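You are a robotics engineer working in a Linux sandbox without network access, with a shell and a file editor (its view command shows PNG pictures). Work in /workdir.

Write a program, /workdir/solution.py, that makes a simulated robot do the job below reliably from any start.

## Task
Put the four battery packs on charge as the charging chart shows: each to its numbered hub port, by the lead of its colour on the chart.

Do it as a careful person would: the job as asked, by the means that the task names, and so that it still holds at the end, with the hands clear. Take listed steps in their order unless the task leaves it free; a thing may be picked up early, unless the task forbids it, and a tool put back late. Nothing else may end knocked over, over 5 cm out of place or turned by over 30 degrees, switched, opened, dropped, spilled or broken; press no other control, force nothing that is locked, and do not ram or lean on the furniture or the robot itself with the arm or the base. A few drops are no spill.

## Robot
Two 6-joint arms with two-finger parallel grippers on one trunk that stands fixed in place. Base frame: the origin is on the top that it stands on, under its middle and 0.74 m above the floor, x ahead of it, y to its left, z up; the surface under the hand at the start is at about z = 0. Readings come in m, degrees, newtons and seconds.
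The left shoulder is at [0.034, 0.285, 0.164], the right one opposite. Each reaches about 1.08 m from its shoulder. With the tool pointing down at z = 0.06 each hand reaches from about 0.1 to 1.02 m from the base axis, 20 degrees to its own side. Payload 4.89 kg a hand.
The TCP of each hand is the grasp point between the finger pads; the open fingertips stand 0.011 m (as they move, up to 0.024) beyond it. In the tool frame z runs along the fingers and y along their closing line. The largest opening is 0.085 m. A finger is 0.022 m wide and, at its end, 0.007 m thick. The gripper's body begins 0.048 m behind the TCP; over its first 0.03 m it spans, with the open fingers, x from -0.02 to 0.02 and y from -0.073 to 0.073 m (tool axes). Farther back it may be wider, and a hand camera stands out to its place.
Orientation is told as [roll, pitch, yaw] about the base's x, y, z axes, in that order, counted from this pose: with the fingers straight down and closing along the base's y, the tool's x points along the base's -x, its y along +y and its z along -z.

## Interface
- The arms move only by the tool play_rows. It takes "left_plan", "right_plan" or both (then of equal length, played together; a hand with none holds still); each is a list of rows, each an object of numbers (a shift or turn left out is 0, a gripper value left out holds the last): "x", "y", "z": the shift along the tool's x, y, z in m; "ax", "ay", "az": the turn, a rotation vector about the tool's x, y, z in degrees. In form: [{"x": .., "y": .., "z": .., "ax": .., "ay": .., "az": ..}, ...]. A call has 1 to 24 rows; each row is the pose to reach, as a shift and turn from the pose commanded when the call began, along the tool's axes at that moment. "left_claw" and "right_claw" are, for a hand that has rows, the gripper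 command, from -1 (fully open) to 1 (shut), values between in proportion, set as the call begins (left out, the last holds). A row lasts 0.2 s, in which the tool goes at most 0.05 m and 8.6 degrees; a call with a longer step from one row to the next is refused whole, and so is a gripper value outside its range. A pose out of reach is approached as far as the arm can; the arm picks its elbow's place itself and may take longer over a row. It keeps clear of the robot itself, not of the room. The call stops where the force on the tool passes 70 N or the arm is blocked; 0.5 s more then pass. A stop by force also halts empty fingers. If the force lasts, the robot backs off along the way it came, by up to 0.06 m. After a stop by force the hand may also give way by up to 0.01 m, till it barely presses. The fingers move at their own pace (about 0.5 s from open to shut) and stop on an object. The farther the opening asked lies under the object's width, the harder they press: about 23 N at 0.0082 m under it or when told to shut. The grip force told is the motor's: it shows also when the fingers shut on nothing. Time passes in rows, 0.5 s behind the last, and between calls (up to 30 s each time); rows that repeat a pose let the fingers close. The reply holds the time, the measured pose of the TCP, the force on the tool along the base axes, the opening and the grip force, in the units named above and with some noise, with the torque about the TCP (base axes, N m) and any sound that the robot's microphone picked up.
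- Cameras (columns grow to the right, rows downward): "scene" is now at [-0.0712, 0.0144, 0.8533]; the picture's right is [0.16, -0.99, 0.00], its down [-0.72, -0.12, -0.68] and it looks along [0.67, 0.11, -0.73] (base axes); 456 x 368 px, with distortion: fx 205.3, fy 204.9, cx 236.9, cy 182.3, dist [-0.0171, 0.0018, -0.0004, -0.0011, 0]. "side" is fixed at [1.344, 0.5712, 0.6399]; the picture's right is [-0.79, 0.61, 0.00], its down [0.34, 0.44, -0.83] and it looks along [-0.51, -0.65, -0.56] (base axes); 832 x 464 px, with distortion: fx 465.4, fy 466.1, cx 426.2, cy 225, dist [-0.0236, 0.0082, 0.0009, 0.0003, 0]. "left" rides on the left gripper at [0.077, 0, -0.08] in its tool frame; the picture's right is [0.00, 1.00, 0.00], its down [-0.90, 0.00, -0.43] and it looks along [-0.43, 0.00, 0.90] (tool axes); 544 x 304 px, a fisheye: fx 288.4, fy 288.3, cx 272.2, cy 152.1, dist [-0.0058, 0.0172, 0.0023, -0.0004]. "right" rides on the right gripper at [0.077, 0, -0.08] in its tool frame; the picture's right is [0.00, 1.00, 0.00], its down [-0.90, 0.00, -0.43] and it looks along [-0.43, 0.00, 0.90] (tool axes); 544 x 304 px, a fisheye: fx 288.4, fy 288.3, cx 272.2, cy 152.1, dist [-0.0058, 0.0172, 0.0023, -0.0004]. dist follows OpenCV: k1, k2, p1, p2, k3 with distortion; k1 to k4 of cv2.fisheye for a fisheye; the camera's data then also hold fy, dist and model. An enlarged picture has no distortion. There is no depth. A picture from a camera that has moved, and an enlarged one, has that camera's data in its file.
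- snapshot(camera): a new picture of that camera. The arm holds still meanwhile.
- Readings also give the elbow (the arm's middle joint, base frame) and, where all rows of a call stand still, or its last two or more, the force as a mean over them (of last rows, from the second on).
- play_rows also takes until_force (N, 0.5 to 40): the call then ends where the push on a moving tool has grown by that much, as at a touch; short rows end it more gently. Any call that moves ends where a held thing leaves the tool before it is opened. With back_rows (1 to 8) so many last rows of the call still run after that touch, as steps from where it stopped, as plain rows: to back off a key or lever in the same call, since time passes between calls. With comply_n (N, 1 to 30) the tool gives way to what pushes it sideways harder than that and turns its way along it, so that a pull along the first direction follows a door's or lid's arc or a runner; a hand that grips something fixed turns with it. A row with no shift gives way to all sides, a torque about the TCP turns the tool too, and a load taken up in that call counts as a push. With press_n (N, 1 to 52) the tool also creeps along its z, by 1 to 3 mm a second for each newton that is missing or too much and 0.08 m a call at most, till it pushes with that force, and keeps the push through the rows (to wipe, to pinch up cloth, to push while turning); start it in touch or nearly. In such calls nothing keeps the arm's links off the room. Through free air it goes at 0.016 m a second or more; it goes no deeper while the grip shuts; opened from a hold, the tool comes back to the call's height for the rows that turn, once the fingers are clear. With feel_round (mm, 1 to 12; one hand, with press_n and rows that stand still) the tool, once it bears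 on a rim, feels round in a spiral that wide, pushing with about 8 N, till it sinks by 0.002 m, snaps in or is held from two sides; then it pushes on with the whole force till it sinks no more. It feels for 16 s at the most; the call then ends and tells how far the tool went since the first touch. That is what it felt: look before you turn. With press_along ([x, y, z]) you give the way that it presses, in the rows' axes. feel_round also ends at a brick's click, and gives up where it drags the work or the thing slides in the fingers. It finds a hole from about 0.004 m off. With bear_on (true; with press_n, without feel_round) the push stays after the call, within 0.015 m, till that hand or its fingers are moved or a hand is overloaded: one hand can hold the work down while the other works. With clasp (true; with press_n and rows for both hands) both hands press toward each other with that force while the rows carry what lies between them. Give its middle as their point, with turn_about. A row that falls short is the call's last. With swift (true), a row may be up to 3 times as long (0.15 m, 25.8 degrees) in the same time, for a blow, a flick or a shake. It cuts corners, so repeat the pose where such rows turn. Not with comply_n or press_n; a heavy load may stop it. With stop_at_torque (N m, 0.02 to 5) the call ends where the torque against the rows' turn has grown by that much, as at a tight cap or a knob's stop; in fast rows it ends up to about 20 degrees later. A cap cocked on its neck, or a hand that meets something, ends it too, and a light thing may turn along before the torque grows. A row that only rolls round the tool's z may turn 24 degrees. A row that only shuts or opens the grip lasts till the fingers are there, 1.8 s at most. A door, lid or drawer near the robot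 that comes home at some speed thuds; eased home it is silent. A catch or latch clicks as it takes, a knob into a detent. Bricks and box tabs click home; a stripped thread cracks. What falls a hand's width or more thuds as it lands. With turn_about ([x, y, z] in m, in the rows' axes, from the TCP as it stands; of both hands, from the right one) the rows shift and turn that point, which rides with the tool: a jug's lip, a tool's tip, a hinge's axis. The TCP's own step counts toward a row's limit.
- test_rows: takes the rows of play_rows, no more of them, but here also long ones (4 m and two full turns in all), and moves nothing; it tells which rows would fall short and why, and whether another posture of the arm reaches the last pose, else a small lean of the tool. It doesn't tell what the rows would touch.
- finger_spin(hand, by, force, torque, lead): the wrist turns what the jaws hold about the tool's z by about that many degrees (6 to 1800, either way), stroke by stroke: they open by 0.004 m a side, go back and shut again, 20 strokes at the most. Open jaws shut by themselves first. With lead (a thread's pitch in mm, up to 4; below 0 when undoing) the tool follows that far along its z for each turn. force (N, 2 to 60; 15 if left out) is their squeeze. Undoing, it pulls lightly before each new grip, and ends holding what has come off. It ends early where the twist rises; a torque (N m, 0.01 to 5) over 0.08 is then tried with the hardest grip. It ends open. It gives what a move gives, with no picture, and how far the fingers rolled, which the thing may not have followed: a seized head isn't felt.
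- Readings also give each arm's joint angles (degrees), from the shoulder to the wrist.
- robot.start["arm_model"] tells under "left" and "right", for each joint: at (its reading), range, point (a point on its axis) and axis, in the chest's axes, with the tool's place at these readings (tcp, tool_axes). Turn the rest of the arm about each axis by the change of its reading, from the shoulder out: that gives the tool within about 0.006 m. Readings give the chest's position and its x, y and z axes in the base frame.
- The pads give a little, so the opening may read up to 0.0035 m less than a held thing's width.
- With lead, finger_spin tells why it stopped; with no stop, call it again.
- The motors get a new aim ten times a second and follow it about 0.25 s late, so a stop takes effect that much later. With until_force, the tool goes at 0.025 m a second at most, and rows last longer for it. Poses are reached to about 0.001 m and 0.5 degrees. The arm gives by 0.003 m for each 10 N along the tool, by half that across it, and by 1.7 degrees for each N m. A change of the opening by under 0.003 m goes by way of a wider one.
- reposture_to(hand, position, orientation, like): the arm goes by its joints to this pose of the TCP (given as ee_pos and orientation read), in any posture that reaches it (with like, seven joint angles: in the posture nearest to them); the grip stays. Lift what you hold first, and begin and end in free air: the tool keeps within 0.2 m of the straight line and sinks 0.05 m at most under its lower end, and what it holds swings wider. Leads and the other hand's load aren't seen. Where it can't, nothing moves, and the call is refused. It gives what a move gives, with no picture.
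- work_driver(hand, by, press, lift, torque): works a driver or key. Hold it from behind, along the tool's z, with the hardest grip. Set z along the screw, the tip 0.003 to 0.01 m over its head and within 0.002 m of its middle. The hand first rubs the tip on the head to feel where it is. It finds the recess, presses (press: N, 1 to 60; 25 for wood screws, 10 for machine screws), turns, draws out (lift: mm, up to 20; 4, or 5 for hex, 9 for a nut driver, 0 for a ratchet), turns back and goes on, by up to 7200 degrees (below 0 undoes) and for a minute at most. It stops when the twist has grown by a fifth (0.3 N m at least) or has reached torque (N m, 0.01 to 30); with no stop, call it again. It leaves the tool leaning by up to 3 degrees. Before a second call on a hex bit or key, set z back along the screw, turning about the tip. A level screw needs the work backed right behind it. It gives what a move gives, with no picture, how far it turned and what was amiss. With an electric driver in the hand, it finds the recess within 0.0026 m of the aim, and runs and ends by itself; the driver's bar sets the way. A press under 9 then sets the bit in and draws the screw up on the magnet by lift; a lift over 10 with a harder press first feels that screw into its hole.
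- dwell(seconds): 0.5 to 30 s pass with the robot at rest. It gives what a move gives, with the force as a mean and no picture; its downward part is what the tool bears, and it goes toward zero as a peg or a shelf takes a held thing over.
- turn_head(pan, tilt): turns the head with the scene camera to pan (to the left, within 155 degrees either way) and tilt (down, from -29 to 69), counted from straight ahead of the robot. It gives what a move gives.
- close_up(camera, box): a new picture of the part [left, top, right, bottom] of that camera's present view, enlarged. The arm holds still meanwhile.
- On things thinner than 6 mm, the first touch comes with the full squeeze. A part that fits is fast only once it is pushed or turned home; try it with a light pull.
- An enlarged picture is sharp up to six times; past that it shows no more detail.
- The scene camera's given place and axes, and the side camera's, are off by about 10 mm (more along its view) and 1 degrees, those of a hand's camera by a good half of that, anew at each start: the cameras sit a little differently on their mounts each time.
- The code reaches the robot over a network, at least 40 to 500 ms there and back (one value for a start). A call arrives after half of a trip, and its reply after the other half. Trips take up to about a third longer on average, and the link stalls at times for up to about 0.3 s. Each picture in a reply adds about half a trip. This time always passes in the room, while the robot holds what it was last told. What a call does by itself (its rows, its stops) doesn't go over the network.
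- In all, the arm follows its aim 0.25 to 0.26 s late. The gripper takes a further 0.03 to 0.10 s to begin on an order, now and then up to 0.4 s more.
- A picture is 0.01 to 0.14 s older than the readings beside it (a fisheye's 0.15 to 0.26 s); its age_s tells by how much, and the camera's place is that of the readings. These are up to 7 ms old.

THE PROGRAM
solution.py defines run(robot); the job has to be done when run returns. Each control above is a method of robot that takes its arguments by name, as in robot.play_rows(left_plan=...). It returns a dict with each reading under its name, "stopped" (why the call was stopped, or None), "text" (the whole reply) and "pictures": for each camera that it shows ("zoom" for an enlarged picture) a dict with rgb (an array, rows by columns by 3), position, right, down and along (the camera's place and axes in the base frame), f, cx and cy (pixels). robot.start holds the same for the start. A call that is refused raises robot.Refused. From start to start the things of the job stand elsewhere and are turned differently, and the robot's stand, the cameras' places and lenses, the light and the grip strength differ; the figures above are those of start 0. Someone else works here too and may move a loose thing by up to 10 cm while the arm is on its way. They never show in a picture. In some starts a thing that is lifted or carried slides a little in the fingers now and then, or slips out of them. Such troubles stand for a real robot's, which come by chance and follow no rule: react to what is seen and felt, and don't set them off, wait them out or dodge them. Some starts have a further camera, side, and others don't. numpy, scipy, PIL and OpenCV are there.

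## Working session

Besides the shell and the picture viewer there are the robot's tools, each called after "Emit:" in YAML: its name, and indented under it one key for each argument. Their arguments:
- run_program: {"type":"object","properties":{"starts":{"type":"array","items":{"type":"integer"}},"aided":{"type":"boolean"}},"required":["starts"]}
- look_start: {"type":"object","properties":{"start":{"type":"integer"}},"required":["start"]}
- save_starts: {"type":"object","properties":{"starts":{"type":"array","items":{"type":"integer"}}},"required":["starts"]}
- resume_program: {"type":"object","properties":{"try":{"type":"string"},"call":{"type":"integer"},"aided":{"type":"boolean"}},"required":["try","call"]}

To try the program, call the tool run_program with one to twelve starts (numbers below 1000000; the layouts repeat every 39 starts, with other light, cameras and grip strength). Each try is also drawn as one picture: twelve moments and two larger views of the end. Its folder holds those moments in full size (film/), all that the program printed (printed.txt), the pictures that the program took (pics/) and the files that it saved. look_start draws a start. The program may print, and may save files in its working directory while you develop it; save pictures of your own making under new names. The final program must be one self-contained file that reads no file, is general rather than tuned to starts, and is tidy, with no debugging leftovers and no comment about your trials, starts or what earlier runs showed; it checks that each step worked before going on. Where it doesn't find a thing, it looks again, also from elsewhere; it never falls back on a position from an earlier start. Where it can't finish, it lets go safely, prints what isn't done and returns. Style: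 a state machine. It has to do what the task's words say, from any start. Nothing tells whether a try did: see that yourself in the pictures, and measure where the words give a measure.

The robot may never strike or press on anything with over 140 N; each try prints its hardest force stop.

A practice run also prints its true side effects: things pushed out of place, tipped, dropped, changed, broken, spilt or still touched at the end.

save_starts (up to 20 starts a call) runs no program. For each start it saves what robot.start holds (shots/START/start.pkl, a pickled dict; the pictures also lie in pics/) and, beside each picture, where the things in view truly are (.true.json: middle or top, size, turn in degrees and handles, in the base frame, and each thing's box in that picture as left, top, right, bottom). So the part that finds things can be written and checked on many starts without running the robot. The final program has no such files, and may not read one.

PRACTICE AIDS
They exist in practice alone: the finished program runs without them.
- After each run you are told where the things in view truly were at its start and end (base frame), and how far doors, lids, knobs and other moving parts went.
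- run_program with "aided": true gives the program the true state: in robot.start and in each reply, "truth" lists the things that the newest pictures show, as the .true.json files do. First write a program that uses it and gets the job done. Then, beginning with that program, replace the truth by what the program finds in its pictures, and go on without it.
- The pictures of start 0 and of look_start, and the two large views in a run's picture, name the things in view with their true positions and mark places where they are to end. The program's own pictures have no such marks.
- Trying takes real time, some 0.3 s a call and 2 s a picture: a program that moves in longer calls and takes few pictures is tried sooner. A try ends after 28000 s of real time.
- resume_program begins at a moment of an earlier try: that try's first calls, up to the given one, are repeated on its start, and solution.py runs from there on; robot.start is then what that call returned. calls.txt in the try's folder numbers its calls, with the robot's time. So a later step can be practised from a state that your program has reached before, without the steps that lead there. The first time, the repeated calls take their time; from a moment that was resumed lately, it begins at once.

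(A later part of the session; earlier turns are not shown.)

```bash
cd /workdir && cat src/c_labels.py && head -c 1500 src/b_glyphs.py
```

```text
DIGITS, LETTERS = "123456", "ABCD"
PORT_PITCH, SOCKET_HEIGHT = 0.036, 0.028
HUB_TOP, PACK_TOP = 0.060, 0.041
DIGIT_SETBACK, LETTER_SETBACK = 0.020, 0.0345


def parse_shapes(text, names, pixel):
    rows = [line.split() for line in text.strip().splitlines()]
    return {name: (np.pad(np.float32([[".+#".index(c) for c in row[i]] for row in rows]), 1), pixel)
            for i, name in enumerate(names)}


SHAPES = {**parse_shapes(DIGIT_SHAPES, DIGITS, 0.0015), **parse_shapes(LETTER_SHAPES, LETTERS, 0.002)}


def label_map(view, name, centre, rows, columns, step, scale=1.0, down=X, right=Y):
    """How well the label matches at each point of a flat patch; gives the matches and the points."""
    shape, pixel = SHAPES[name]
    size = np.round(np.array(shape.shape) * pixel * scale / step).astype(int)
    template = cv2.resize(shape, tuple(size[::-1]), interpolation=cv2.INTER_CUBIC)
    points = grid(centre, rows, columns, step, down, right)
    span = (np.array(points.shape[:2]) + size - 1) * step
    grey = view.sample(grid(centre, *span, step, down, right)).mean(axis=-1)
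    match = cv2.matchTemplate(grey, template, cv2.TM_CCOEFF_NORMED)
    return (np.abs(match) if name in LETTERS else match), points


def peak(values, points):
    """The highest value and its point, refined between the pixels."""
    row, column = np.unravel_index(np.argmax(values[1:-1, 1:-1]), np.array(values.shape) - 2)
    near, around = values[row:row + 3, column:column + 3], points[row:row + 3, column:column + 3]
    point = around[1, 1].copy()
    for (before, middle, after), way in ((near[:, 1], around[2, 1] - point), (near[1], around[1, 2] - point)):
        point += way * np.clip((after - before) / max(2 * (2 * middle - before - after), 1e-9), -1, 1)
    return near[1, 1], point


def find_label(view, name, near, reach=0.022):
    """The middle of a label on the hub or a pack, or None."""
    match, point = peak(*label_map(view, name, near, 2 * reach, 2 * reach, 0.0005))
    return point if match > 0.85 else None


def port_offset(digit):
    return (DIGITS.index(digit) - (len(DIGITS) - 1) / 2) * PORT_PITCH


def find_hub(view):
    """The middle of the hub's row of digits, or None."""
    centre = at_height(view.camera()[0], HUB_TOP)
    maps = [label_map(view, digit, centre + port_offset(digit) * Y, 0.4, 0.9, 0.001)[0] for digit in DIGITS]
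    clearest = np.sort(maps, axis=0)[2:].mean(axis=0)
    match, point = peak(clearest, grid(centre, 0.4, 0.9, 0.001))
    return point if match > 0.7 else None


def find_packs(view, hub):
    """The letters of the packs in line with the hub, as far as the view shows them."""
    centre = at_height(hub, PACK_TOP)
    found = {name: peak(*label_map(view, name, centre, 0.12, 1.0, 0.001)) for name in LETTERS}
    return {name: point for name, (match, point) in found.items() if match > 0.87}


def calibrate(views, labels):
    """Fits the camera's mount, the hub and the letters to views from several sides.

    Gives the mount, the hub's yaw and the places of the labels that were seen twice or more.
    """
    for _ in range(2):
        sightings = [(view, name, find_label(view, name, near)) for view in views for name, near in labels.items()]
        rays = [(view, name, (point - view.camera()[0]) @ view.camera()[1])
                for view, name, point in sightings if point is not None]
        names = [name for _, name, _ in rays]
        letters = [name for name in LETTERS if names.count(name) >= 2]
        rays = [ray for ray in rays if ray[1] in DIGITS or ray[1] in letters]
        if len({id(view) for view, _, _ in rays}) < len(views) - 1 or len(rays) < 3 * len(views):
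            raise Trouble("too few labels were seen to calibrate the hand's camera")

        def places(values):
            hub, across = at_height(values[6:8], HUB_TOP), heading(values[8] + 90)
            return {**{digit: hub + port_offset(digit) * across for digit in DIGITS},
                    **{name: at_height(values[9 + 2 * i:], PACK_TOP) for i, name in enumerate(letters)}}

        def misses(values):
            where, found = places(values), [values[:3] / 0.02, values[3:6] / 0.05]
            for view, name, ray in rays:
                view.mount = values[:6]
                place, axes = view.camera()
                found.append((view.slide_to_height(place + axes @ ray, where[name][2]) - where[name])[:2] * 1000)
            return np.concatenate(found)

        hub = np.mean([labels[digit] for digit in DIGITS], axis=0)
        guess = np.concatenate([views[0].mount, hub[:2], [0.0], *(labels[name][:2] for name in letters)])
        fit = least_squares(misses, guess, loss="soft_l1", f_scale=0.3, x_scale="jac")
        labels = {**labels, **places(fit.x)}
        for view in views:
            view.mount = fit.x[:6]
    if np.median(np.abs(fit.fun)) > 0.6:
        raise Trouble("the views of the hub do not agree")
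    return fit.x[:6], fit.x[8], places(fit.x)


# ---------------------------------------------------------------- printed labels

DIGIT_SHAPES = """
.......+++...... ......++++...... ......++++...... .........+++.... ...++++++++++... ......++++......
.....+####...... ....#######+.... ....#######+.... ........####+... ..+##########... ....+######+....
...+######...... ...#########+... ...#########+... .......#####+... ..+##########... ...+########+...
..+#######...... ..+####++####... ..####+++####... ......+#####+... ..+###+++++++... ...####++####...
..###++###...... ..####...+###+.. ..###+...+###+.. ......######+... ..+###.......... ..+###+...##+...
..++..+###...... ..+++.....###+.. ..+++.....###+.. .....###+###+... ..+###.......... ..####..........
......+###...... .........+###+.. .........+###... ....+##+.###+... ..+###.++++..... ..###+..........
......+###...... .........####... .......++####... ....###..###+... ..##########+... ..###++####+....
......+###...... ........####+... ......#####+.... ...###+..###+... ..###########... ..###########...
......+###...... .......#####.... ......#####+.... ..+##+...###+... ..#####++#####.. ..#####++####+..
......+###...... ......#####..... ......#######... ..###....###+... ..++++....####.. ..####...+####..
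......+###...... ....+####+...... .........+###+.. .+##+++.+####+.. ..........+###.. ..###+....####..
......+###...... ...+####+....... ..........####.. .##############. ..........+###.. ..###+....+###..
......+###...... ...####+........ ..###.....####.. .##############. ..
```

```bash
cd /workdir && cat src/d_things.py
```

```text
# ---------------------------------------------------------------- colours

COLOURS = ("red", "green", "blue", "yellow")
COLOURED = 0.5


def colour_maps(rgb):
    """For each lead colour, how strongly each pixel shows it against the grey around it; 1 is in full."""
    seen = rgb.max(axis=-1) > 0
    if not seen.any():
        raise Trouble("the place looked at is not in the picture")
    red, green, blue = np.moveaxis(rgb / np.maximum(np.median(rgb[seen], axis=0), 1.0), -1, 0)
    light = np.maximum(np.maximum(red, green), np.maximum(blue, 0.3))
    return {"red": (red - np.maximum(green, blue) - np.abs(green - blue)) / light / 0.68,
            "green": (green - np.maximum(red, blue)) / light / 0.40,
            "blue": (blue - np.maximum(red, green)) / light / 0.47,
            "yellow": (np.minimum(red, green) - blue - np.abs(red - green) / 2) / light / 0.45}


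# ---------------------------------------------------------------- the chart and the leaflet

STAND_WIDTH, STAND_TOP, STAND_LEAN = 0.42, 0.262, 30.0
STAND_LENGTH = STAND_TOP / np.cos(np.radians(STAND_LEAN))
CHART_ROWS, CHART_LABEL_SIDE, CHART_LABEL_RISE = (0.204, 0.153, 0.102, 0.051), 0.152, 0.006


@dataclass
class Stand:
    """A leaning board, by the middle of its top edge and the way that it faces."""
    top: np.ndarray
    yaw: float

    @property
    def right(self):
        return heading(self.yaw + 90)

    @property
    def down(self):
        return turn("z", self.yaw) @ turn("y", -STAND_LEAN) @ -Z

    def point(self, aside, up):
        """A point of the board, aside from its middle and up from its foot."""
        return self.top + np.multiply.outer(aside, self.right) + np.multiply.outer(STAND_LENGTH - up, self.down)

    def points(self):
        return self.point(*np.meshgrid(np.linspace(-0.5, 0.5, 29) * STAND_WIDTH,
                                       np.linspace(0, STAND_LENGTH, 16))).reshape(-1, 3)


def find_leaflet(view):
    """The bright board that faces the robot, by the contrast along its outline, or None."""
    light = np.log(cv2.GaussianBlur(view.picture["rgb"].astype(np.float32).mean(axis=-1), (0, 0), 1.0) + 5.0)
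    half, share = STAND_WIDTH / 2, np.linspace(0.05, 0.95, 8)

    def outline(board, inset):
        sides = [board.point(np.full(8, s * (half - inset)), share * STAND_LENGTH) for s in (-1, 1)]
        top = board.point(half * np.array([-0.95, -0.9, -0.85, -0.8, 0.8, 0.85, 0.9, 0.95]),
                          np.full(8, STAND_LENGTH - 2 * inset))
        return np.vstack([*sides, top])

    def contrast(tops, yaw):
        inside, outside = (cv2.remap(light, view.project(tops + outline(Stand(STAND_TOP * Z, yaw), inset))
                                     .astype(np.float32), None, cv2.INTER_LINEAR, borderMode=cv2.BORDER_REPLICATE)
                           for inset in (0.006, -0.006))
        return np.minimum(inside - outside, 0.4).mean(axis=-1) + 0.05 * (inside - outside).mean(axis=-1)

    best, middle, yaw = 0.0, at_height(view.camera()[0], 0.0), 180.0
    for rows, columns, step, turns in ((0.24, 0.5, 0.004, np.arange(-12, 13, 3)),
                                       (0.016, 0.016, 0.001, np.arange(-2, 2.1, 0.5))):
        tops = grid(middle, rows, columns, step).reshape(-1, 1, 3)
        values = np.array([contrast(tops, angle) for angle in yaw + turns])
        which, where = np.unravel_index(np.argmax(values), values.shape)
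        best, middle, yaw = values.max(), tops[where, 0], yaw + turns[which]
    return Stand(at_height(middle, STAND_TOP), yaw) if best > 0.2 else None


def read_chart(view, guess):
    """The chart's stand and its rows as {colour: (letter, digit)}, or None."""
    points = grid(guess.point(0.0, 0.14), 0.25, 0.72, 0.001, guess.down, guess.right)
    bars = []
    for colour, strength in colour_maps(view.sample(points)).items():
        _, parts, boxes, _ = cv2.connectedComponentsWithStats(np.uint8(strength > COLOURED))
        if len(boxes) < 2 or boxes[1:, cv2.CC_STAT_WIDTH].max() < 150:
            return None
        rows, columns = np.nonzero(parts == 1 + np.argmax(boxes[1:, cv2.CC_STAT_WIDTH]))
        ends = [points[rows[end], columns[end]].mean(axis=0)
                for end in (columns < columns.min() + 10, columns > columns.max() - 10)]
        bars.append((colour, ends))
    bars.sort(key=lambda bar: -bar[1][0][2])
    ends = np.array([[view.slide_to_height(end, guess.point(0.0, up)[2]) for end in bar[1]]
                     for bar, up in zip(bars, CHART_ROWS)])
    along = (ends[:, 1] - ends[:, 0]).mean(axis=0)
    chart = Stand(STAND_TOP * Z, np.degrees(np.arctan2(-along[0], along[1])))
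    chart.top = chart.top + ends.mean(axis=(0, 1)) - chart.point(0.0, np.mean(CHART_ROWS))

    def read(names, aside, up, scale):
        centre = chart.point(aside, up + CHART_LABEL_RISE)
        matches = sorted((max(label_map(view, name, centre, 0.03, 0.03, 0.001, scale * size, chart.down,
                                        chart.right)[0].max() for size in (0.9, 1.0, 1.1)), name) for name in names)
        return matches[-1][1] if matches[-1][0] > max(0.7, matches[-2][0] + 0.05) else None

    plan = {colour: (read(LETTERS, -CHART_LABEL_SIDE, up, 0.77), read(DIGITS, CHART_LABEL_SIDE, up, 1.1))
            for (colour, _), up in zip(bars, CHART_ROWS)}
    labels = {label for row in plan.values() for label in row}
    return (chart, plan) if None not in labels and len(labels) == 2 * len(plan) else None


# ---------------------------------------------------------------- plugs

@dataclass(frozen=True)
class PlugKind:
    """Sizes as length, width and height; hold is how far behind the body's middle it is held."""
    name: str
    body: tuple
    tip: tuple
    hold: float


LARGE = PlugKind("large", (0.028, 0.016, 0.009), (0.0095, 0.012, 0.0045), 0.006)
SMALL = PlugKind("small", (0.026, 0.0125, 0.0085), (0.007, 0.0083, 0.0026), 0.004)
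CORD = (0.014, 0.0045, 0.0045)
CUBE = np.array([(x, y, z) for z in (0.5, -0.5) for x in (-0.5, 0.5) for y in (-0.5, 0.5)])


@dataclass
class Plug:
    """A plug, by its body's middle and the heading from its tip to its cord."""
    colour: str
    kind: PlugKind
    middle: np.ndarray
    yaw: float
    match: float = 0.0
    largeness: float = 0.0

    def __str__(self):
        return f"{self.kind.name} {self.colour} plug"

    @property
    def key(self):
        return self.colour, self.kind

    def corners(self):
        """The corners of the cord's root, the body and the tip, the upper four of each first."""
        body, tip = self.kind.body, self.kind.tip
        boxes = [CUBE * CORD + X * (body[0] + CORD[0]) / 2, CUBE * body, CUBE * tip - X * (body[0] + tip[0]) / 2]
        return np.array(boxes) @ turn("z", self.yaw).T + self.middle


class Patch:
    """A level patch of a view, with its colour maps."""

    def __init__(self, view, centre, rows, columns, step):
        self.view, self.step = view, step
        self.points = grid(centre, rows, columns, step)
        self.maps = colour_maps(view.sample(self.points))

    def outline(self, plug):
        """The pixels that the coloured parts of the plug would cover."""
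        origin, place = self.points[0, 0], self.view.camera()[0]
        rays = plug.corners() - place
        pixels = (place + rays * (origin[2] - place[2]) / rays[..., 2:] - origin)[..., 1::-1] / self.step
        cord, body, tip = np.int32(np.round(pixels * 16))
        mask = np.zeros(self.points.shape[:2], np.uint8)
        for corners, value in ((cord, 1), (body, 1), (tip, 0), (body[:4], 1)):
            cv2.fillConvexPoly(mask, cv2.convexHull(np.ascontiguousarray(corners)), value, shift=4)
        return mask > 0

    def lumps(self, colour):
        """The middles of the spots of this colour that are thicker than a cord."""
        coloured = np.uint8(self.maps[colour] > COLOURED)
        thick = cv2.distanceTransform(coloured, cv2.DIST_L2, 5) * self.step > 0.0045
        count, parts = cv2.connectedComponents(np.uint8(thick))
        return [self.points[parts == i].mean(axis=0) for i in range(1, count)]

    def coloured(self, level=COLOURED):
        return np.max(list(self.maps.values()), axis=0) > level

    def near(self, mask, distance):
        return cv2.distanceTransform(np.uint8(~mask), cv2.DIST_L2, 5) * self.step < distance

    def local(self, point, yaw):
        """How far each pixel lies from the point along the heading, and to its left."""
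        return np.moveaxis(((self.points - point) @ turn("z", yaw))[..., :2], -1, 0)

    def follow_cord(self, plug, length):
        """Points of the plug's cord with its heading there, as far as it is seen."""
        shown = self.maps[plug.colour] > COLOURED
        point, yaw, trail = plug.middle + heading(plug.yaw) * 0.018, plug.yaw, []
        for _ in range(round(length / 0.006)):
            along, across = self.local(point + heading(yaw) * 0.006, yaw)
            here = shown & (np.abs(along) < 0.003) & (np.abs(across) < 0.005)
            aside = across[here].mean() if here.any() else 0.0
            point = point + heading(yaw) * 0.006 + heading(yaw + 90) * aside
            yaw += 0.6 * np.degrees(np.arctan2(aside, 0.006))
            if here.any():
                trail.append((point, yaw))
        return trail


def fit_plug(view, colour, near):
    """The plug of this colour whose outline fits best at near; match tells how well, up to 1."""
    patch = Patch(view, near, 0.08, 0.08, 0.00025)
    strength = patch.maps[colour]
    worth = np.clip(4 * strength / max(np.percentile(strength, 97), 0.7) - 1.8, -1, 1)
    worth[patch.coloured() & (strength < COLOURED)] = 0

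    def placed(kind, values):
        return Plug(colour, kind, near + np.array([*values[:2], 0.0]) / 1000, wrap(values[2]))

    def loss(values, kind):
        return -worth[patch.outline(placed(kind, values))].sum()

    fits = []
    for kind in (LARGE, SMALL):
        yaw = min(range(0, 180, 10), key=lambda angle: loss((0, 0, angle), kind))
        for begin in (np.array([0.0, 0.0, yaw]), np.array([0.0, 0.0, yaw + 180])):
            simplex = begin + np.vstack([np.zeros(3), np.diag([3.0, 3.0, 8.0])])
            fit = minimize(loss, begin, (kind,), "Nelder-Mead",
                           options={"initial_simplex": simplex, "xatol": 0.1, "fatol": np.inf})
            fits.append((fit.fun, placed(kind, fit.x)))
    plug = min(fits, key=lambda fit: fit[0])[1]
    plug.largeness = min(fit[0] for fit in fits[:2]) / min(fits[2][0], fits[3][0], -1.0)
    mask, shown = patch.outline(plug), worth > 0
    plug.match = (shown & mask).sum() / max(((shown & patch.near(mask, 0.003)) | (mask & (worth < 0))).sum(), 1)
    return plug
```

```bash
cd /workdir && cat src/e_job.py
```

```text
# ---------------------------------------------------------------- the job

MARGIN = 0.008            # between an arm and a stand
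PAD_REACH = 0.022         # from the TCP to the axis of a plug held by the fingertips
TOUCH_HEIGHT = 0.0255     # of the TCP with the fingertips on the table
FINGER_LENGTH, FINGER_THICKNESS, FINGER_PLAY = 0.022, 0.007, 0.005
CORD_WIDTH = 0.004
CARRY_HEIGHT, HOVER_HEIGHT, OVERVIEW_HEIGHT = 0.05, 0.115, 0.28
INSERT_TILTS, FETCH_TILTS = (10, 12, 5, 0), (10, 20, 0, 28, -10)
MOST_YAW = 135
SEATING_FORCE = 16
MOST_TRIES, MOST_TROUBLES = 7, 30


@dataclass
class Grip:
    """Where and how the fingers take a lead; direct if the plug can go in as it is then held."""
    point: np.ndarray
    yaw: float
    tilt: float
    width: float
    direct: bool

    @property
    def axes(self):
        return tool_axes(self.yaw, self.tilt)

    @property
    def tcp(self):
        return self.point - PAD_REACH * self.axes[:, 2]


class Job:
    """A state machine: each state is a method that gives the next state."""

    def __init__(self, robot):
        self.link = Link(robot)
        self.arm, self.other = Arm(self.link, "right"), Arm(self.link, "left")
        self.leaflet = self.leaflet_home = self.chart = self.hub = None
        self.labels, self.facing, self.plan = {}, 0.0, {}
        self.seated, self.tries = set(), Counter()
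        self.loose, self.table = [], []
        self.plug = self.grip = self.offset = None
        self.troubles = self.idle_turns = 0

    def run(self):
        state = self.look_for_leaflet
        while state:
            try:
                state = state()
            except Trouble as trouble:
                print(f"{state.__name__}: {trouble}")
                self.troubles += 1
                state = self.recover if self.troubles < MOST_TROUBLES + 5 else None
        self.report()

    # ------------------------------------------------------------ places

    def obstacles(self, leaflet=None):
        stands = [stand for stand in (leaflet or self.leaflet, self.chart) if stand]
        return np.vstack([-Z, *(stand.points() for stand in stands)])

    def leaflet_aside(self, arm):
        """Where the leaflet is out of this arm's way."""
        if self.leaflet_home:
            return Stand(np.array([self.leaflet_home.top[0] + 0.045, -0.085 * arm.side, STAND_TOP]), 180.0)

    def reaches(self, arm, tcp, axes):
        return arm.clearance(tcp, axes, self.obstacles(self.leaflet_aside(arm))) > MARGIN

    def go(self, tcp, axes, pace=ROW_SHIFT):
        if self.arm.clearance(tcp, axes, self.obstacles()) < MARGIN / 2:
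            raise Trouble(f"the {self.arm.name} arm has no room at {np.round(tcp, 2)}")
        self.arm.move(tcp, axes, pace)

    def views(self, poses, **framing):
        """The views from those poses, given as (tcp, yaw, tilt), at which the arm has room."""
        for tcp, yaw, tilt in poses:
            if self.arm.clearance(np.array(tcp), tool_axes(yaw, tilt), self.obstacles()) > MARGIN:
                self.arm.move(np.array(tcp), tool_axes(yaw, tilt))
                yield self.arm.look(**framing)

    def park(self, arm):
        if arm.tcp[2] < 0.2:
            arm.move(at_height(arm.tcp, 0.2))
        if arm.tcp[0] < 0.65:
            arm.move(at_height(arm.tcp, max(arm.tcp[2], 0.4)))
        arm.move(np.array([0.56, 0.27 * arm.side, 0.4]), tool_axes())

    def swap_arms(self):
        self.park(self.arm)
        self.arm, self.other = self.other, self.arm

    @property
    def face(self):
        """The x of the hub's face."""
        return self.hub[0] + DIGIT_SETBACK

    def seat(self, colour, kind):
        """Where the middle of this plug is when it is home: the large one in the hub, the small in the pack."""
        letter, digit = self.plan[colour]
        label, setback = (digit, DIGIT_SETBACK) if kind is LARGE else (letter, LETTER_SETBACK)
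        place = self.labels[self.arm.name].get(label, self.labels[self.other.name].get(label))
        return at_height(place + heading(self.facing) * (setback + kind.body[0] / 2 + 0.0005), SOCKET_HEIGHT)

    def unseated(self):
        return [(colour, kind) for colour in self.plan for kind in (LARGE, SMALL) if (colour, kind) not in self.seated]

    # ------------------------------------------------------------ the survey

    def leaflet_views(self):
        x, y = self.leaflet.top[:2] if self.leaflet else (0.24, -0.03)
        return self.views(((x + 0.015, y + aside * self.arm.side, 0.47), 0, -20) for aside in (0.02, 0.09, -0.05))

    def look_for_leaflet(self):
        """The leaflet stands between the shoulders, where a far reach would bring an upper arm down on it."""
        self.park(self.other)
        self.park(self.arm)
        self.arm.grip(0.085)
        self.leaflet = next(filter(None, map(find_leaflet, self.leaflet_views())), None)
        return self.look_for_station

    def look_for_station(self):
        hub, packs = None, {}
        self.park(self.arm)
        for view in self.views(((x, y, 0.28), 0, 0) for x in (0.62, 0.72) for y in (-0.12, 0.04, -0.27)):
            hub = find_hub(view) if hub is None else hub
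            if hub is not None:
                packs = {**find_packs(view, hub), **packs}
            if len(packs) == len(LETTERS):
                break
        else:
            raise Trouble("the hub and the four packs were not all found")
        self.hub = hub
        self.labels["first look"] = {**packs, **{digit: hub + port_offset(digit) * Y for digit in DIGITS}}
        return self.calibrate_hand

    def calibrate_hand(self):
        x, y = self.hub[:2] + 0.004 * self.troubles
        side = self.arm.side
        poses = [((x + ahead, y + aside * side, z), yaw * side, tilt) for ahead, aside, z, yaw, tilt in (
            (-0.05, 0.04, 0.16, 0, 10), (-0.01, 0.10, 0.16, 0, -15), (0.0, 0.02, 0.17, -80, 0),
            (0.0, 0.08, 0.17, -160, 0), (-0.03, 0.22, 0.15, 0, 0), (0.0, 0.16, 0.17, 80, 0))]
        views = list(self.views(poses))
        self.arm.move(self.arm.tcp + 0.05 * Z, tool_axes())
        self.arm.mount, self.facing, self.labels[self.arm.name] = calibrate(views, self.labels["first look"])
        self.hub = np.mean([self.labels[self.arm.name][digit] for digit in DIGITS], axis=0)
        if not self.plan:
            return self.read_plan
        self.swap_arms()
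        return self.make_room if self.arm.name in self.labels else self.calibrate_hand

    def read_plan(self):
        guess = Stand(at_height(self.hub - 0.3 * X, STAND_TOP), 0.0)
        x, y = self.hub[:2]
        for view in self.views(((x + ahead, y + aside, 0.28), 0, tilt) for ahead, aside, tilt in (
                (-0.13, -0.02, -35), (-0.14, 0.04, -30), (-0.12, -0.10, -38), (-0.16, -0.02, -30))):
            reading = read_chart(view, guess)
            if reading:
                self.chart, self.plan = reading
                print("chart:", ", ".join(f"pack {letter} by the {colour} lead to port {digit}"
                                          for colour, (letter, digit) in self.plan.items()))
                self.swap_arms()
                return self.calibrate_hand
        raise Trouble("the chart could not be read")

    # ------------------------------------------------------------ the leaflet

    def locate_leaflet(self):
        leaflet = next(filter(None, map(find_leaflet, self.leaflet_views())), None)
        if leaflet is None:
            raise Trouble("the leaflet was not found again")
        self.leaflet = leaflet

    def slide_leaflet(self, goal):
        """Slides the leaflet by its top edge till it is seen at the goal."""
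        arm = self.arm

        def pose(stand, depth):
            axes = turn("z", stand.yaw - 180) @ turn("y", STAND_LEAN) @ tool_axes(-90 * arm.side)
            return stand.top + depth * axes[:, 2], axes

        for _ in range(4):
            if np.linalg.norm(self.leaflet.top - goal.top) < 0.012 and abs(wrap(self.leaflet.yaw - goal.yaw)) < 5:
                return
            arm.move(*pose(self.leaflet, -0.09))
            arm.move(*pose(self.leaflet, 0.012), pace=0.02)
            for gap in (0.025, 0.012, 0.0):
                arm.grip(gap)
            if arm.gap > 0.001:
                corner = Stand(np.array([max(goal.top[0], self.leaflet.top[0]), 0.0, STAND_TOP]), goal.yaw)
                corner.top[1] = min((self.leaflet, goal), key=lambda stand: stand.top[0]).top[1]
                for stand in (corner, goal):
                    arm.move(*pose(stand, 0.012), pace=0.012)
                    self.leaflet = stand
            arm.grip(0.085)
            arm.move(arm.tcp - 0.1 * arm.axes[:, 2])
            self.locate_leaflet()
        raise Trouble("the leaflet did not slide to its place")

    def make_room(self):
        if self.leaflet:
            self.park(self.arm)
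            self.arm.grip(0.085)
            self.locate_leaflet()
            self.leaflet_home = self.leaflet_home or self.leaflet
            self.slide_leaflet(self.leaflet_aside(self.arm))
            self.park(self.arm)
        return self.overview

    # ------------------------------------------------------------ finding the next plug

    def in_socket(self, views, colour, kind):
        """The plug if the views show it in line with its socket, home or not."""
        seat = self.seat(colour, kind)
        fits = [fit_plug(view, colour, seat) for view in views if abs(view.tcp[1] - seat[1]) < 0.33]
        fits = [plug for plug in fits if plug.match > 0.6]
        misses = np.array([(plug.middle - seat) @ turn("z", self.facing) for plug in fits])
        if fits and np.abs(misses[:, 1]).max() < 0.004 and np.abs(misses[:, 0]).max() < 0.012:
            return Plug(colour, kind, seat + heading(self.facing) * misses[:, 0].mean(), self.facing)

    def overview(self):
        """Looks over this arm's side and the middle: what is home, and where the loose plugs lie."""
        self.arm.grip(0.085)
        shift = 0.03 * (self.idle_turns // 2)
        views = list(self.views(((self.face + 0.075, self.hub[1] + (aside + shift) * self.arm.side,
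                                  OVERVIEW_HEIGHT + shift), 0, 0) for aside in (0.26, -0.02)))
        self.table = [Patch(view, np.array([self.face + 0.155, view.tcp[1], 0.0045]), 0.33, 0.62, 0.001)
                      for view in views]
        self.loose, sockets = [], []
        for colour in self.plan:
            for kind in (LARGE, SMALL):
                seat = self.seat(colour, kind)
                if self.tries[colour, kind] and min(abs(view.tcp[1] - seat[1]) for view in views) < 0.2:
                    plug = self.in_socket(views, colour, kind)
                    if plug is None or np.linalg.norm(plug.middle - seat) > 0.003:
                        self.seated.discard((colour, kind))
                    if plug and plug.key not in self.seated:
                        self.loose.append(plug)
            self.loose += self.find_loose(colour)
        return self.choose

    def find_loose(self, colour):
        """The plugs of this colour that lie on the table."""
        taken = self.seated | {plug.key for plug in self.loose}
        kinds = [kind for kind in (LARGE, SMALL) if (colour, kind) not in taken]
        spots = sorted(((abs(spot[1] - patch.view.tcp[1]), patch.view, spot) for patch in self.table
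                        for spot in patch.lumps(colour)), key=lambda entry: entry[0])
        plugs = []
        for _, view, spot in spots if kinds else []:
            known = [plug.middle for plug in plugs] + [view.slide_to_height(self.seat(*key), spot[2])
                                                       for key in taken if key[0] == colour]
            if all(np.linalg.norm(spot - place) > 0.016 for place in known):
                plugs += [plug for plug in [fit_plug(view, colour, spot)] if plug.match > 0.55]
        plugs = sorted(plugs, key=lambda plug: -plug.match)[:len(kinds)]
        if len(plugs) == len(kinds):
            for plug, kind in zip(sorted(plugs, key=lambda plug: -plug.largeness), kinds):
                plug.kind = kind
        return plugs

    def direct_grip(self, arm, plug):
        """A grip by which this arm can take the plug and put it in, or None."""
        hold, width = plug.kind.hold, plug.kind.body[1]
        for tilt in INSERT_TILTS if abs(plug.yaw) < MOST_YAW else ():
            grip = Grip(plug.middle + heading(plug.yaw) * hold, plug.yaw, tilt, width, True)
            entry = Grip(self.seat(*plug.key) + heading(self.facing) * (hold + 0.02), self.facing, tilt, width, True)
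            if all(self.reaches(arm, pose.tcp, pose.axes) for pose in (grip, entry)):
                return grip

    def fetching_grip(self, arm, point, yaw, width):
        """Any grip by which this arm can take hold of a lead there, or None."""
        for angle in sorted((wrap(yaw), wrap(yaw + 180)), key=abs):
            for tilt in FETCH_TILTS if abs(angle) < MOST_YAW else ():
                grip = Grip(point, angle, tilt, width, False)
                if self.reaches(arm, grip.tcp, grip.axes):
                    return grip

    def is_mine(self, plug):
        """Whether this arm can put the plug in, or can fetch it where the other cannot put it in either."""
        return bool(self.direct_grip(self.arm, plug) or (
            not self.direct_grip(self.other, plug) and self.fetching_grip(self.arm, plug.middle, plug.yaw, 0.0)))

    def drawback(self, plug):
        order = [("green", LARGE), ("blue", LARGE), ("red", LARGE), ("red", SMALL), ("green", SMALL),
                 ("blue", SMALL), ("yellow", SMALL), ("yellow", LARGE)]
        return order.index(plug.key) + 2.5 * self.tries[plug.key]

    def choose(self):
        plugs = sorted((plug for plug in self.loose if self.tries[plug.key] < MOST_TRIES), key=self.drawback)
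        self.plug = next(filter(self.is_mine, plugs), None)
        if self.plug:
            self.idle_turns = 0
            return self.inspect
        self.idle_turns += 1
        if not self.unseated() or self.idle_turns > 4:
            return self.tidy_up
        self.swap_arms()
        return self.make_room

    def inspect(self):
        """Looks closely at the chosen plug, and picks a grip with room for the fingers."""
        plug = self.plug
        self.tries[plug.key] += 1
        if plug.middle[2] > 0.02:
            self.grip = self.direct_grip(self.arm, plug)
            return self.grasp
        centre = plug.middle + heading(plug.yaw) * 0.025
        poses = (((max(plug.middle[0] - back, self.face + 0.07), plug.middle[1], HOVER_HEIGHT), 0, tilt)
                 for back, tilt in ((0.01, 0), (0.02, 10), (0.04, 20)))
        for view in self.views(poses, at=centre, span=0.17):
            patch = Patch(view, centre, 0.17, 0.17, 0.0005)
            fits = [fit_plug(view, plug.colour, spot) for spot in patch.lumps(plug.colour)
                    if np.linalg.norm(spot - plug.middle) < 0.025]
            fits = [fit for fit in fits if fit.match > 0.6]
            if fits:
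                break
        else:
            raise Trouble(f"the {plug} is not where it was seen")
        self.plug = max(fits, key=lambda fit: fit.match)
        if (plug.colour, self.plug.kind) in self.seated:
            self.plug.kind = plug.kind
        self.grip = self.free_grip(patch, self.plug)
        return self.grasp

    def free_grip(self, patch, plug):
        """The direct grip if the plug lies clear; else the nearest grip along the lead with room for the fingers."""
        body, tip = plug.kind.body, plug.kind.tip
        others = patch.coloured(0.4) & ~patch.near(patch.outline(plug), 0.002)
        others |= (patch.points[..., 0] < self.face + 0.003) & (np.abs(patch.points[..., 1] - self.hub[1]) < 0.36)

        def clutter(point, yaw, width):
            along, across = np.abs(patch.local(point, yaw))
            under = ((along < FINGER_LENGTH / 2 + 0.002) & (across > width / 2 + 0.0025)
                     & (across < width / 2 + FINGER_PLAY + FINGER_THICKNESS + 0.001))
            return (others & under).sum() * patch.step ** 2

        along, across = patch.local(plug.middle, plug.yaw)
        nose = (along < 0) & (along > -body[0] / 2 - tip[0]) & (np.abs(across) < body[1] / 2 + 0.002)
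        crossed = (others & nose).sum() * patch.step ** 2 > 8e-6
        grip = self.direct_grip(self.arm, plug)
        if grip and not crossed and plug.match > 0.8 and clutter(grip.point, grip.yaw, grip.width) < 8e-6:
            return grip
        holds = [(plug.middle + heading(plug.yaw) * back, plug.yaw, body[1]) for back in (plug.kind.hold, 0.015, -0.006)]
        holds += [(at_height(point, CORD_WIDTH / 2), yaw, CORD_WIDTH) for point, yaw in patch.follow_cord(plug, 0.07)
                  if np.linalg.norm(point - plug.middle) > 0.028]
        for hold in sorted(holds, key=lambda hold: max(clutter(*hold), 8e-6)):
            grip = self.fetching_grip(self.arm, *hold)
            if grip:
                return grip
        raise Trouble(f"the {plug} is out of reach")

    # ------------------------------------------------------------ moving a plug

    def check_held(self):
        if abs(self.arm.gap - self.grip.width) > 0.002 or self.arm.reading("finger_force") < 5:
            raise Trouble(f"the fingers do not hold the {self.plug} squarely (gap {self.arm.gap:.4f})")

    def grasp(self):
        arm, grip, plug = self.arm, self.grip, self.plug
        arm.grip(grip.width + 2 * FINGER_PLAY)
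        self.go(at_height(grip.tcp, 0.09), grip.axes)
        if plug.middle[2] > 0.02:
            arm.settle(grip.tcp, grip.axes)
        else:
            arm.settle(at_height(grip.tcp, TOUCH_HEIGHT + 0.016), grip.axes, 0.001)
            arm.push(-0.02 * Z, 3)
            if grip.width > CORD_WIDTH:
                arm.move(arm.tcp + 0.001 * Z)
        arm.grip(0.0)
        middle = at_height(plug.middle, max(plug.middle[2] * (plug.middle[2] > 0.02), plug.kind.body[2] / 2))
        self.offset = (middle - arm.tcp) @ turn("z", grip.yaw)
        if not grip.direct:
            return self.shift
        self.offset[1] = 0.0
        self.check_held()
        return self.insert if plug.middle[2] > 0.02 else self.carry

    def holding(self, middle, yaw):
        """The tool's pose that puts the held plug's middle there, with the tool at this yaw."""
        return middle - turn("z", yaw) @ self.offset, tool_axes(yaw, self.grip.tilt)

    def carry(self):
        arm, plug = self.arm, self.plug
        before = self.seat(*plug.key) + heading(self.facing) * (plug.kind.tip[0] + 0.012)
        tcp, axes = self.holding(at_height(before, CARRY_HEIGHT), self.facing)
        arm.move(np.array([max(arm.tcp[0], tcp[0]), arm.tcp[1], tcp[2]]), pace=0.015)
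        self.check_held()
        self.go(tcp, axes, pace=0.02)
        self.check_held()
        return self.insert

    def insert(self):
        arm, plug = self.arm, self.plug
        seat, out = self.seat(*plug.key), heading(self.facing)
        gap = plug.kind.tip[0] + 0.005
        if plug.middle[2] < 0.02:
            arm.settle(*self.holding(seat + out * gap, self.facing))
        reply = arm.push(-out * (gap + 0.005), SEATING_FORCE)
        short = (arm.tcp - self.holding(seat, self.facing)[0]) @ out
        if "snap" not in reply["text"] and short > 0.001:
            raise Trouble(f"the {plug} stopped {short * 1000:.0f} mm short")
        self.seated.add(plug.key)
        return self.release

    def release(self):
        self.offset = None
        self.arm.grip(self.arm.gap + 0.008)
        if self.arm.push(0.025 * Z, 6, pace=0.005)["stopped"]:
            raise Trouble("the fingers caught on something")
        self.arm.move(at_height(self.arm.tcp, HOVER_HEIGHT))
        return self.overview

    def free_places(self):
        """Places in front of the sockets for the held plug, those clear of other leads and near its way first."""
        plug = self.plug
        wanted = plug.middle[1] + np.clip(self.seat(*plug.key)[1] - plug.middle[1], -0.06, 0.06)
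        clutter = np.vstack([-Z, *(patch.points[patch.maps[colour] > 0.35] for patch in self.table
                                   for colour in COLOURS if colour != plug.colour)])[::3]
        clutter = np.vstack([clutter, *(other.middle for other in self.loose if other.colour == plug.colour
                                        and np.linalg.norm(other.middle - plug.middle) > 0.02)])
        places = grid(np.array([self.face + 0.08, wanted, plug.kind.body[2] / 2]), 0.08, 0.3, 0.01).reshape(-1, 3)

        def merit(place):
            room = segment_distance(clutter, place - 0.018 * X, place + 0.018 * X).min()
            return min(room, 0.035) - 0.08 * abs(place[1] - wanted) - 0.02 * abs(place[0] - self.face - 0.08)

        return sorted(places, key=merit, reverse=True)

    def shift(self):
        """Moves a plug that cannot go in as it is held to a clear place, its tip toward the sockets."""
        arm, plug, grip = self.arm, self.plug, self.grip
        if arm.gap < 0.002:
            raise Trouble(f"the fingers missed the {plug}")
        yaw = np.clip(grip.yaw + wrap(self.facing - plug.yaw), -100, 100)
        for place in self.free_places()[:60]:
            tcp, axes = self.holding(place, yaw)
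            laid = Plug(plug.colour, plug.kind, place, self.facing)
            if self.reaches(arm, tcp, axes) and (self.direct_grip(arm, laid) or self.direct_grip(self.other, laid)):
                break
        else:
            raise Trouble(f"there is no place to lay the {plug}")
        drawn = arm.tcp + heading(plug.yaw) * 0.035 + 0.004 * Z
        if drawn[0] > self.face + 0.04 and self.reaches(arm, drawn, arm.axes) and arm.tcp[0] < self.face + 0.16:
            arm.move(drawn, pace=0.01)
        arm.move(arm.tcp + 0.03 * Z, pace=0.015)
        self.go(tcp + 0.03 * Z, axes, pace=0.02)
        return self.lay_down

    def lay_down(self):
        self.arm.move(at_height(self.arm.tcp, min(self.arm.tcp[2], TOUCH_HEIGHT + 0.015)), pace=0.015)
        self.arm.push(-0.02 * Z, 3)
        return self.release

    # ------------------------------------------------------------ trouble, and the end

    def recover(self):
        """Lets go of what is held, gets clear, and takes the job up again where it can."""
        arm, holding = self.arm, self.offset is not None
        self.offset = None
        if holding and arm.tcp[2] > TOUCH_HEIGHT + 0.008:
            arm.push(X * np.clip(self.face + 0.06 - arm.tcp[0], 0.001, 0.045), 20)
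            self.lay_down()
        arm.grip(arm.gap + 0.01)
        arm.push(0.025 * Z, 10, pace=0.005)
        arm.move(arm.tcp + 0.07 * Z if arm.tcp[2] < 0.35 else arm.tcp)
        if self.troubles >= (MOST_TROUBLES if self.leaflet_home or self.tries else 4):
            return self.tidy_up
        if self.hub is None:
            return self.look_for_leaflet
        if self.arm.name not in self.labels or self.other.name not in self.labels:
            return self.calibrate_hand
        aside = self.leaflet_aside(arm)
        in_the_way = self.leaflet and (not aside or np.linalg.norm(self.leaflet.top - aside.top) > 0.015)
        return self.make_room if in_the_way or arm.tcp[0] < 0.6 else self.overview

    def tidy_up(self):
        self.park(self.arm)
        self.arm.grip(0.085)
        if self.leaflet_home:
            self.locate_leaflet()
            self.slide_leaflet(self.leaflet_home)
            self.park(self.arm)

    def report(self):
        if not self.plan:
            print("not done: no pack is on charge, since the station or its chart was not made out")
        for colour, kind in self.unseated():
            letter, digit = self.plan[colour]
            print(f"not done: the {kind.name} {colour} plug is not in "
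                  + (f"port {digit}" if kind is LARGE else f"pack {letter}"))
        if self.leaflet_home and np.linalg.norm(self.leaflet.top - self.leaflet_home.top) > 0.03:
            print("not done: the leaflet is not back in its place")
        if self.plan and not self.unseated():
            print("all four packs are on charge")


def run(robot):
    Job(robot).run()
```

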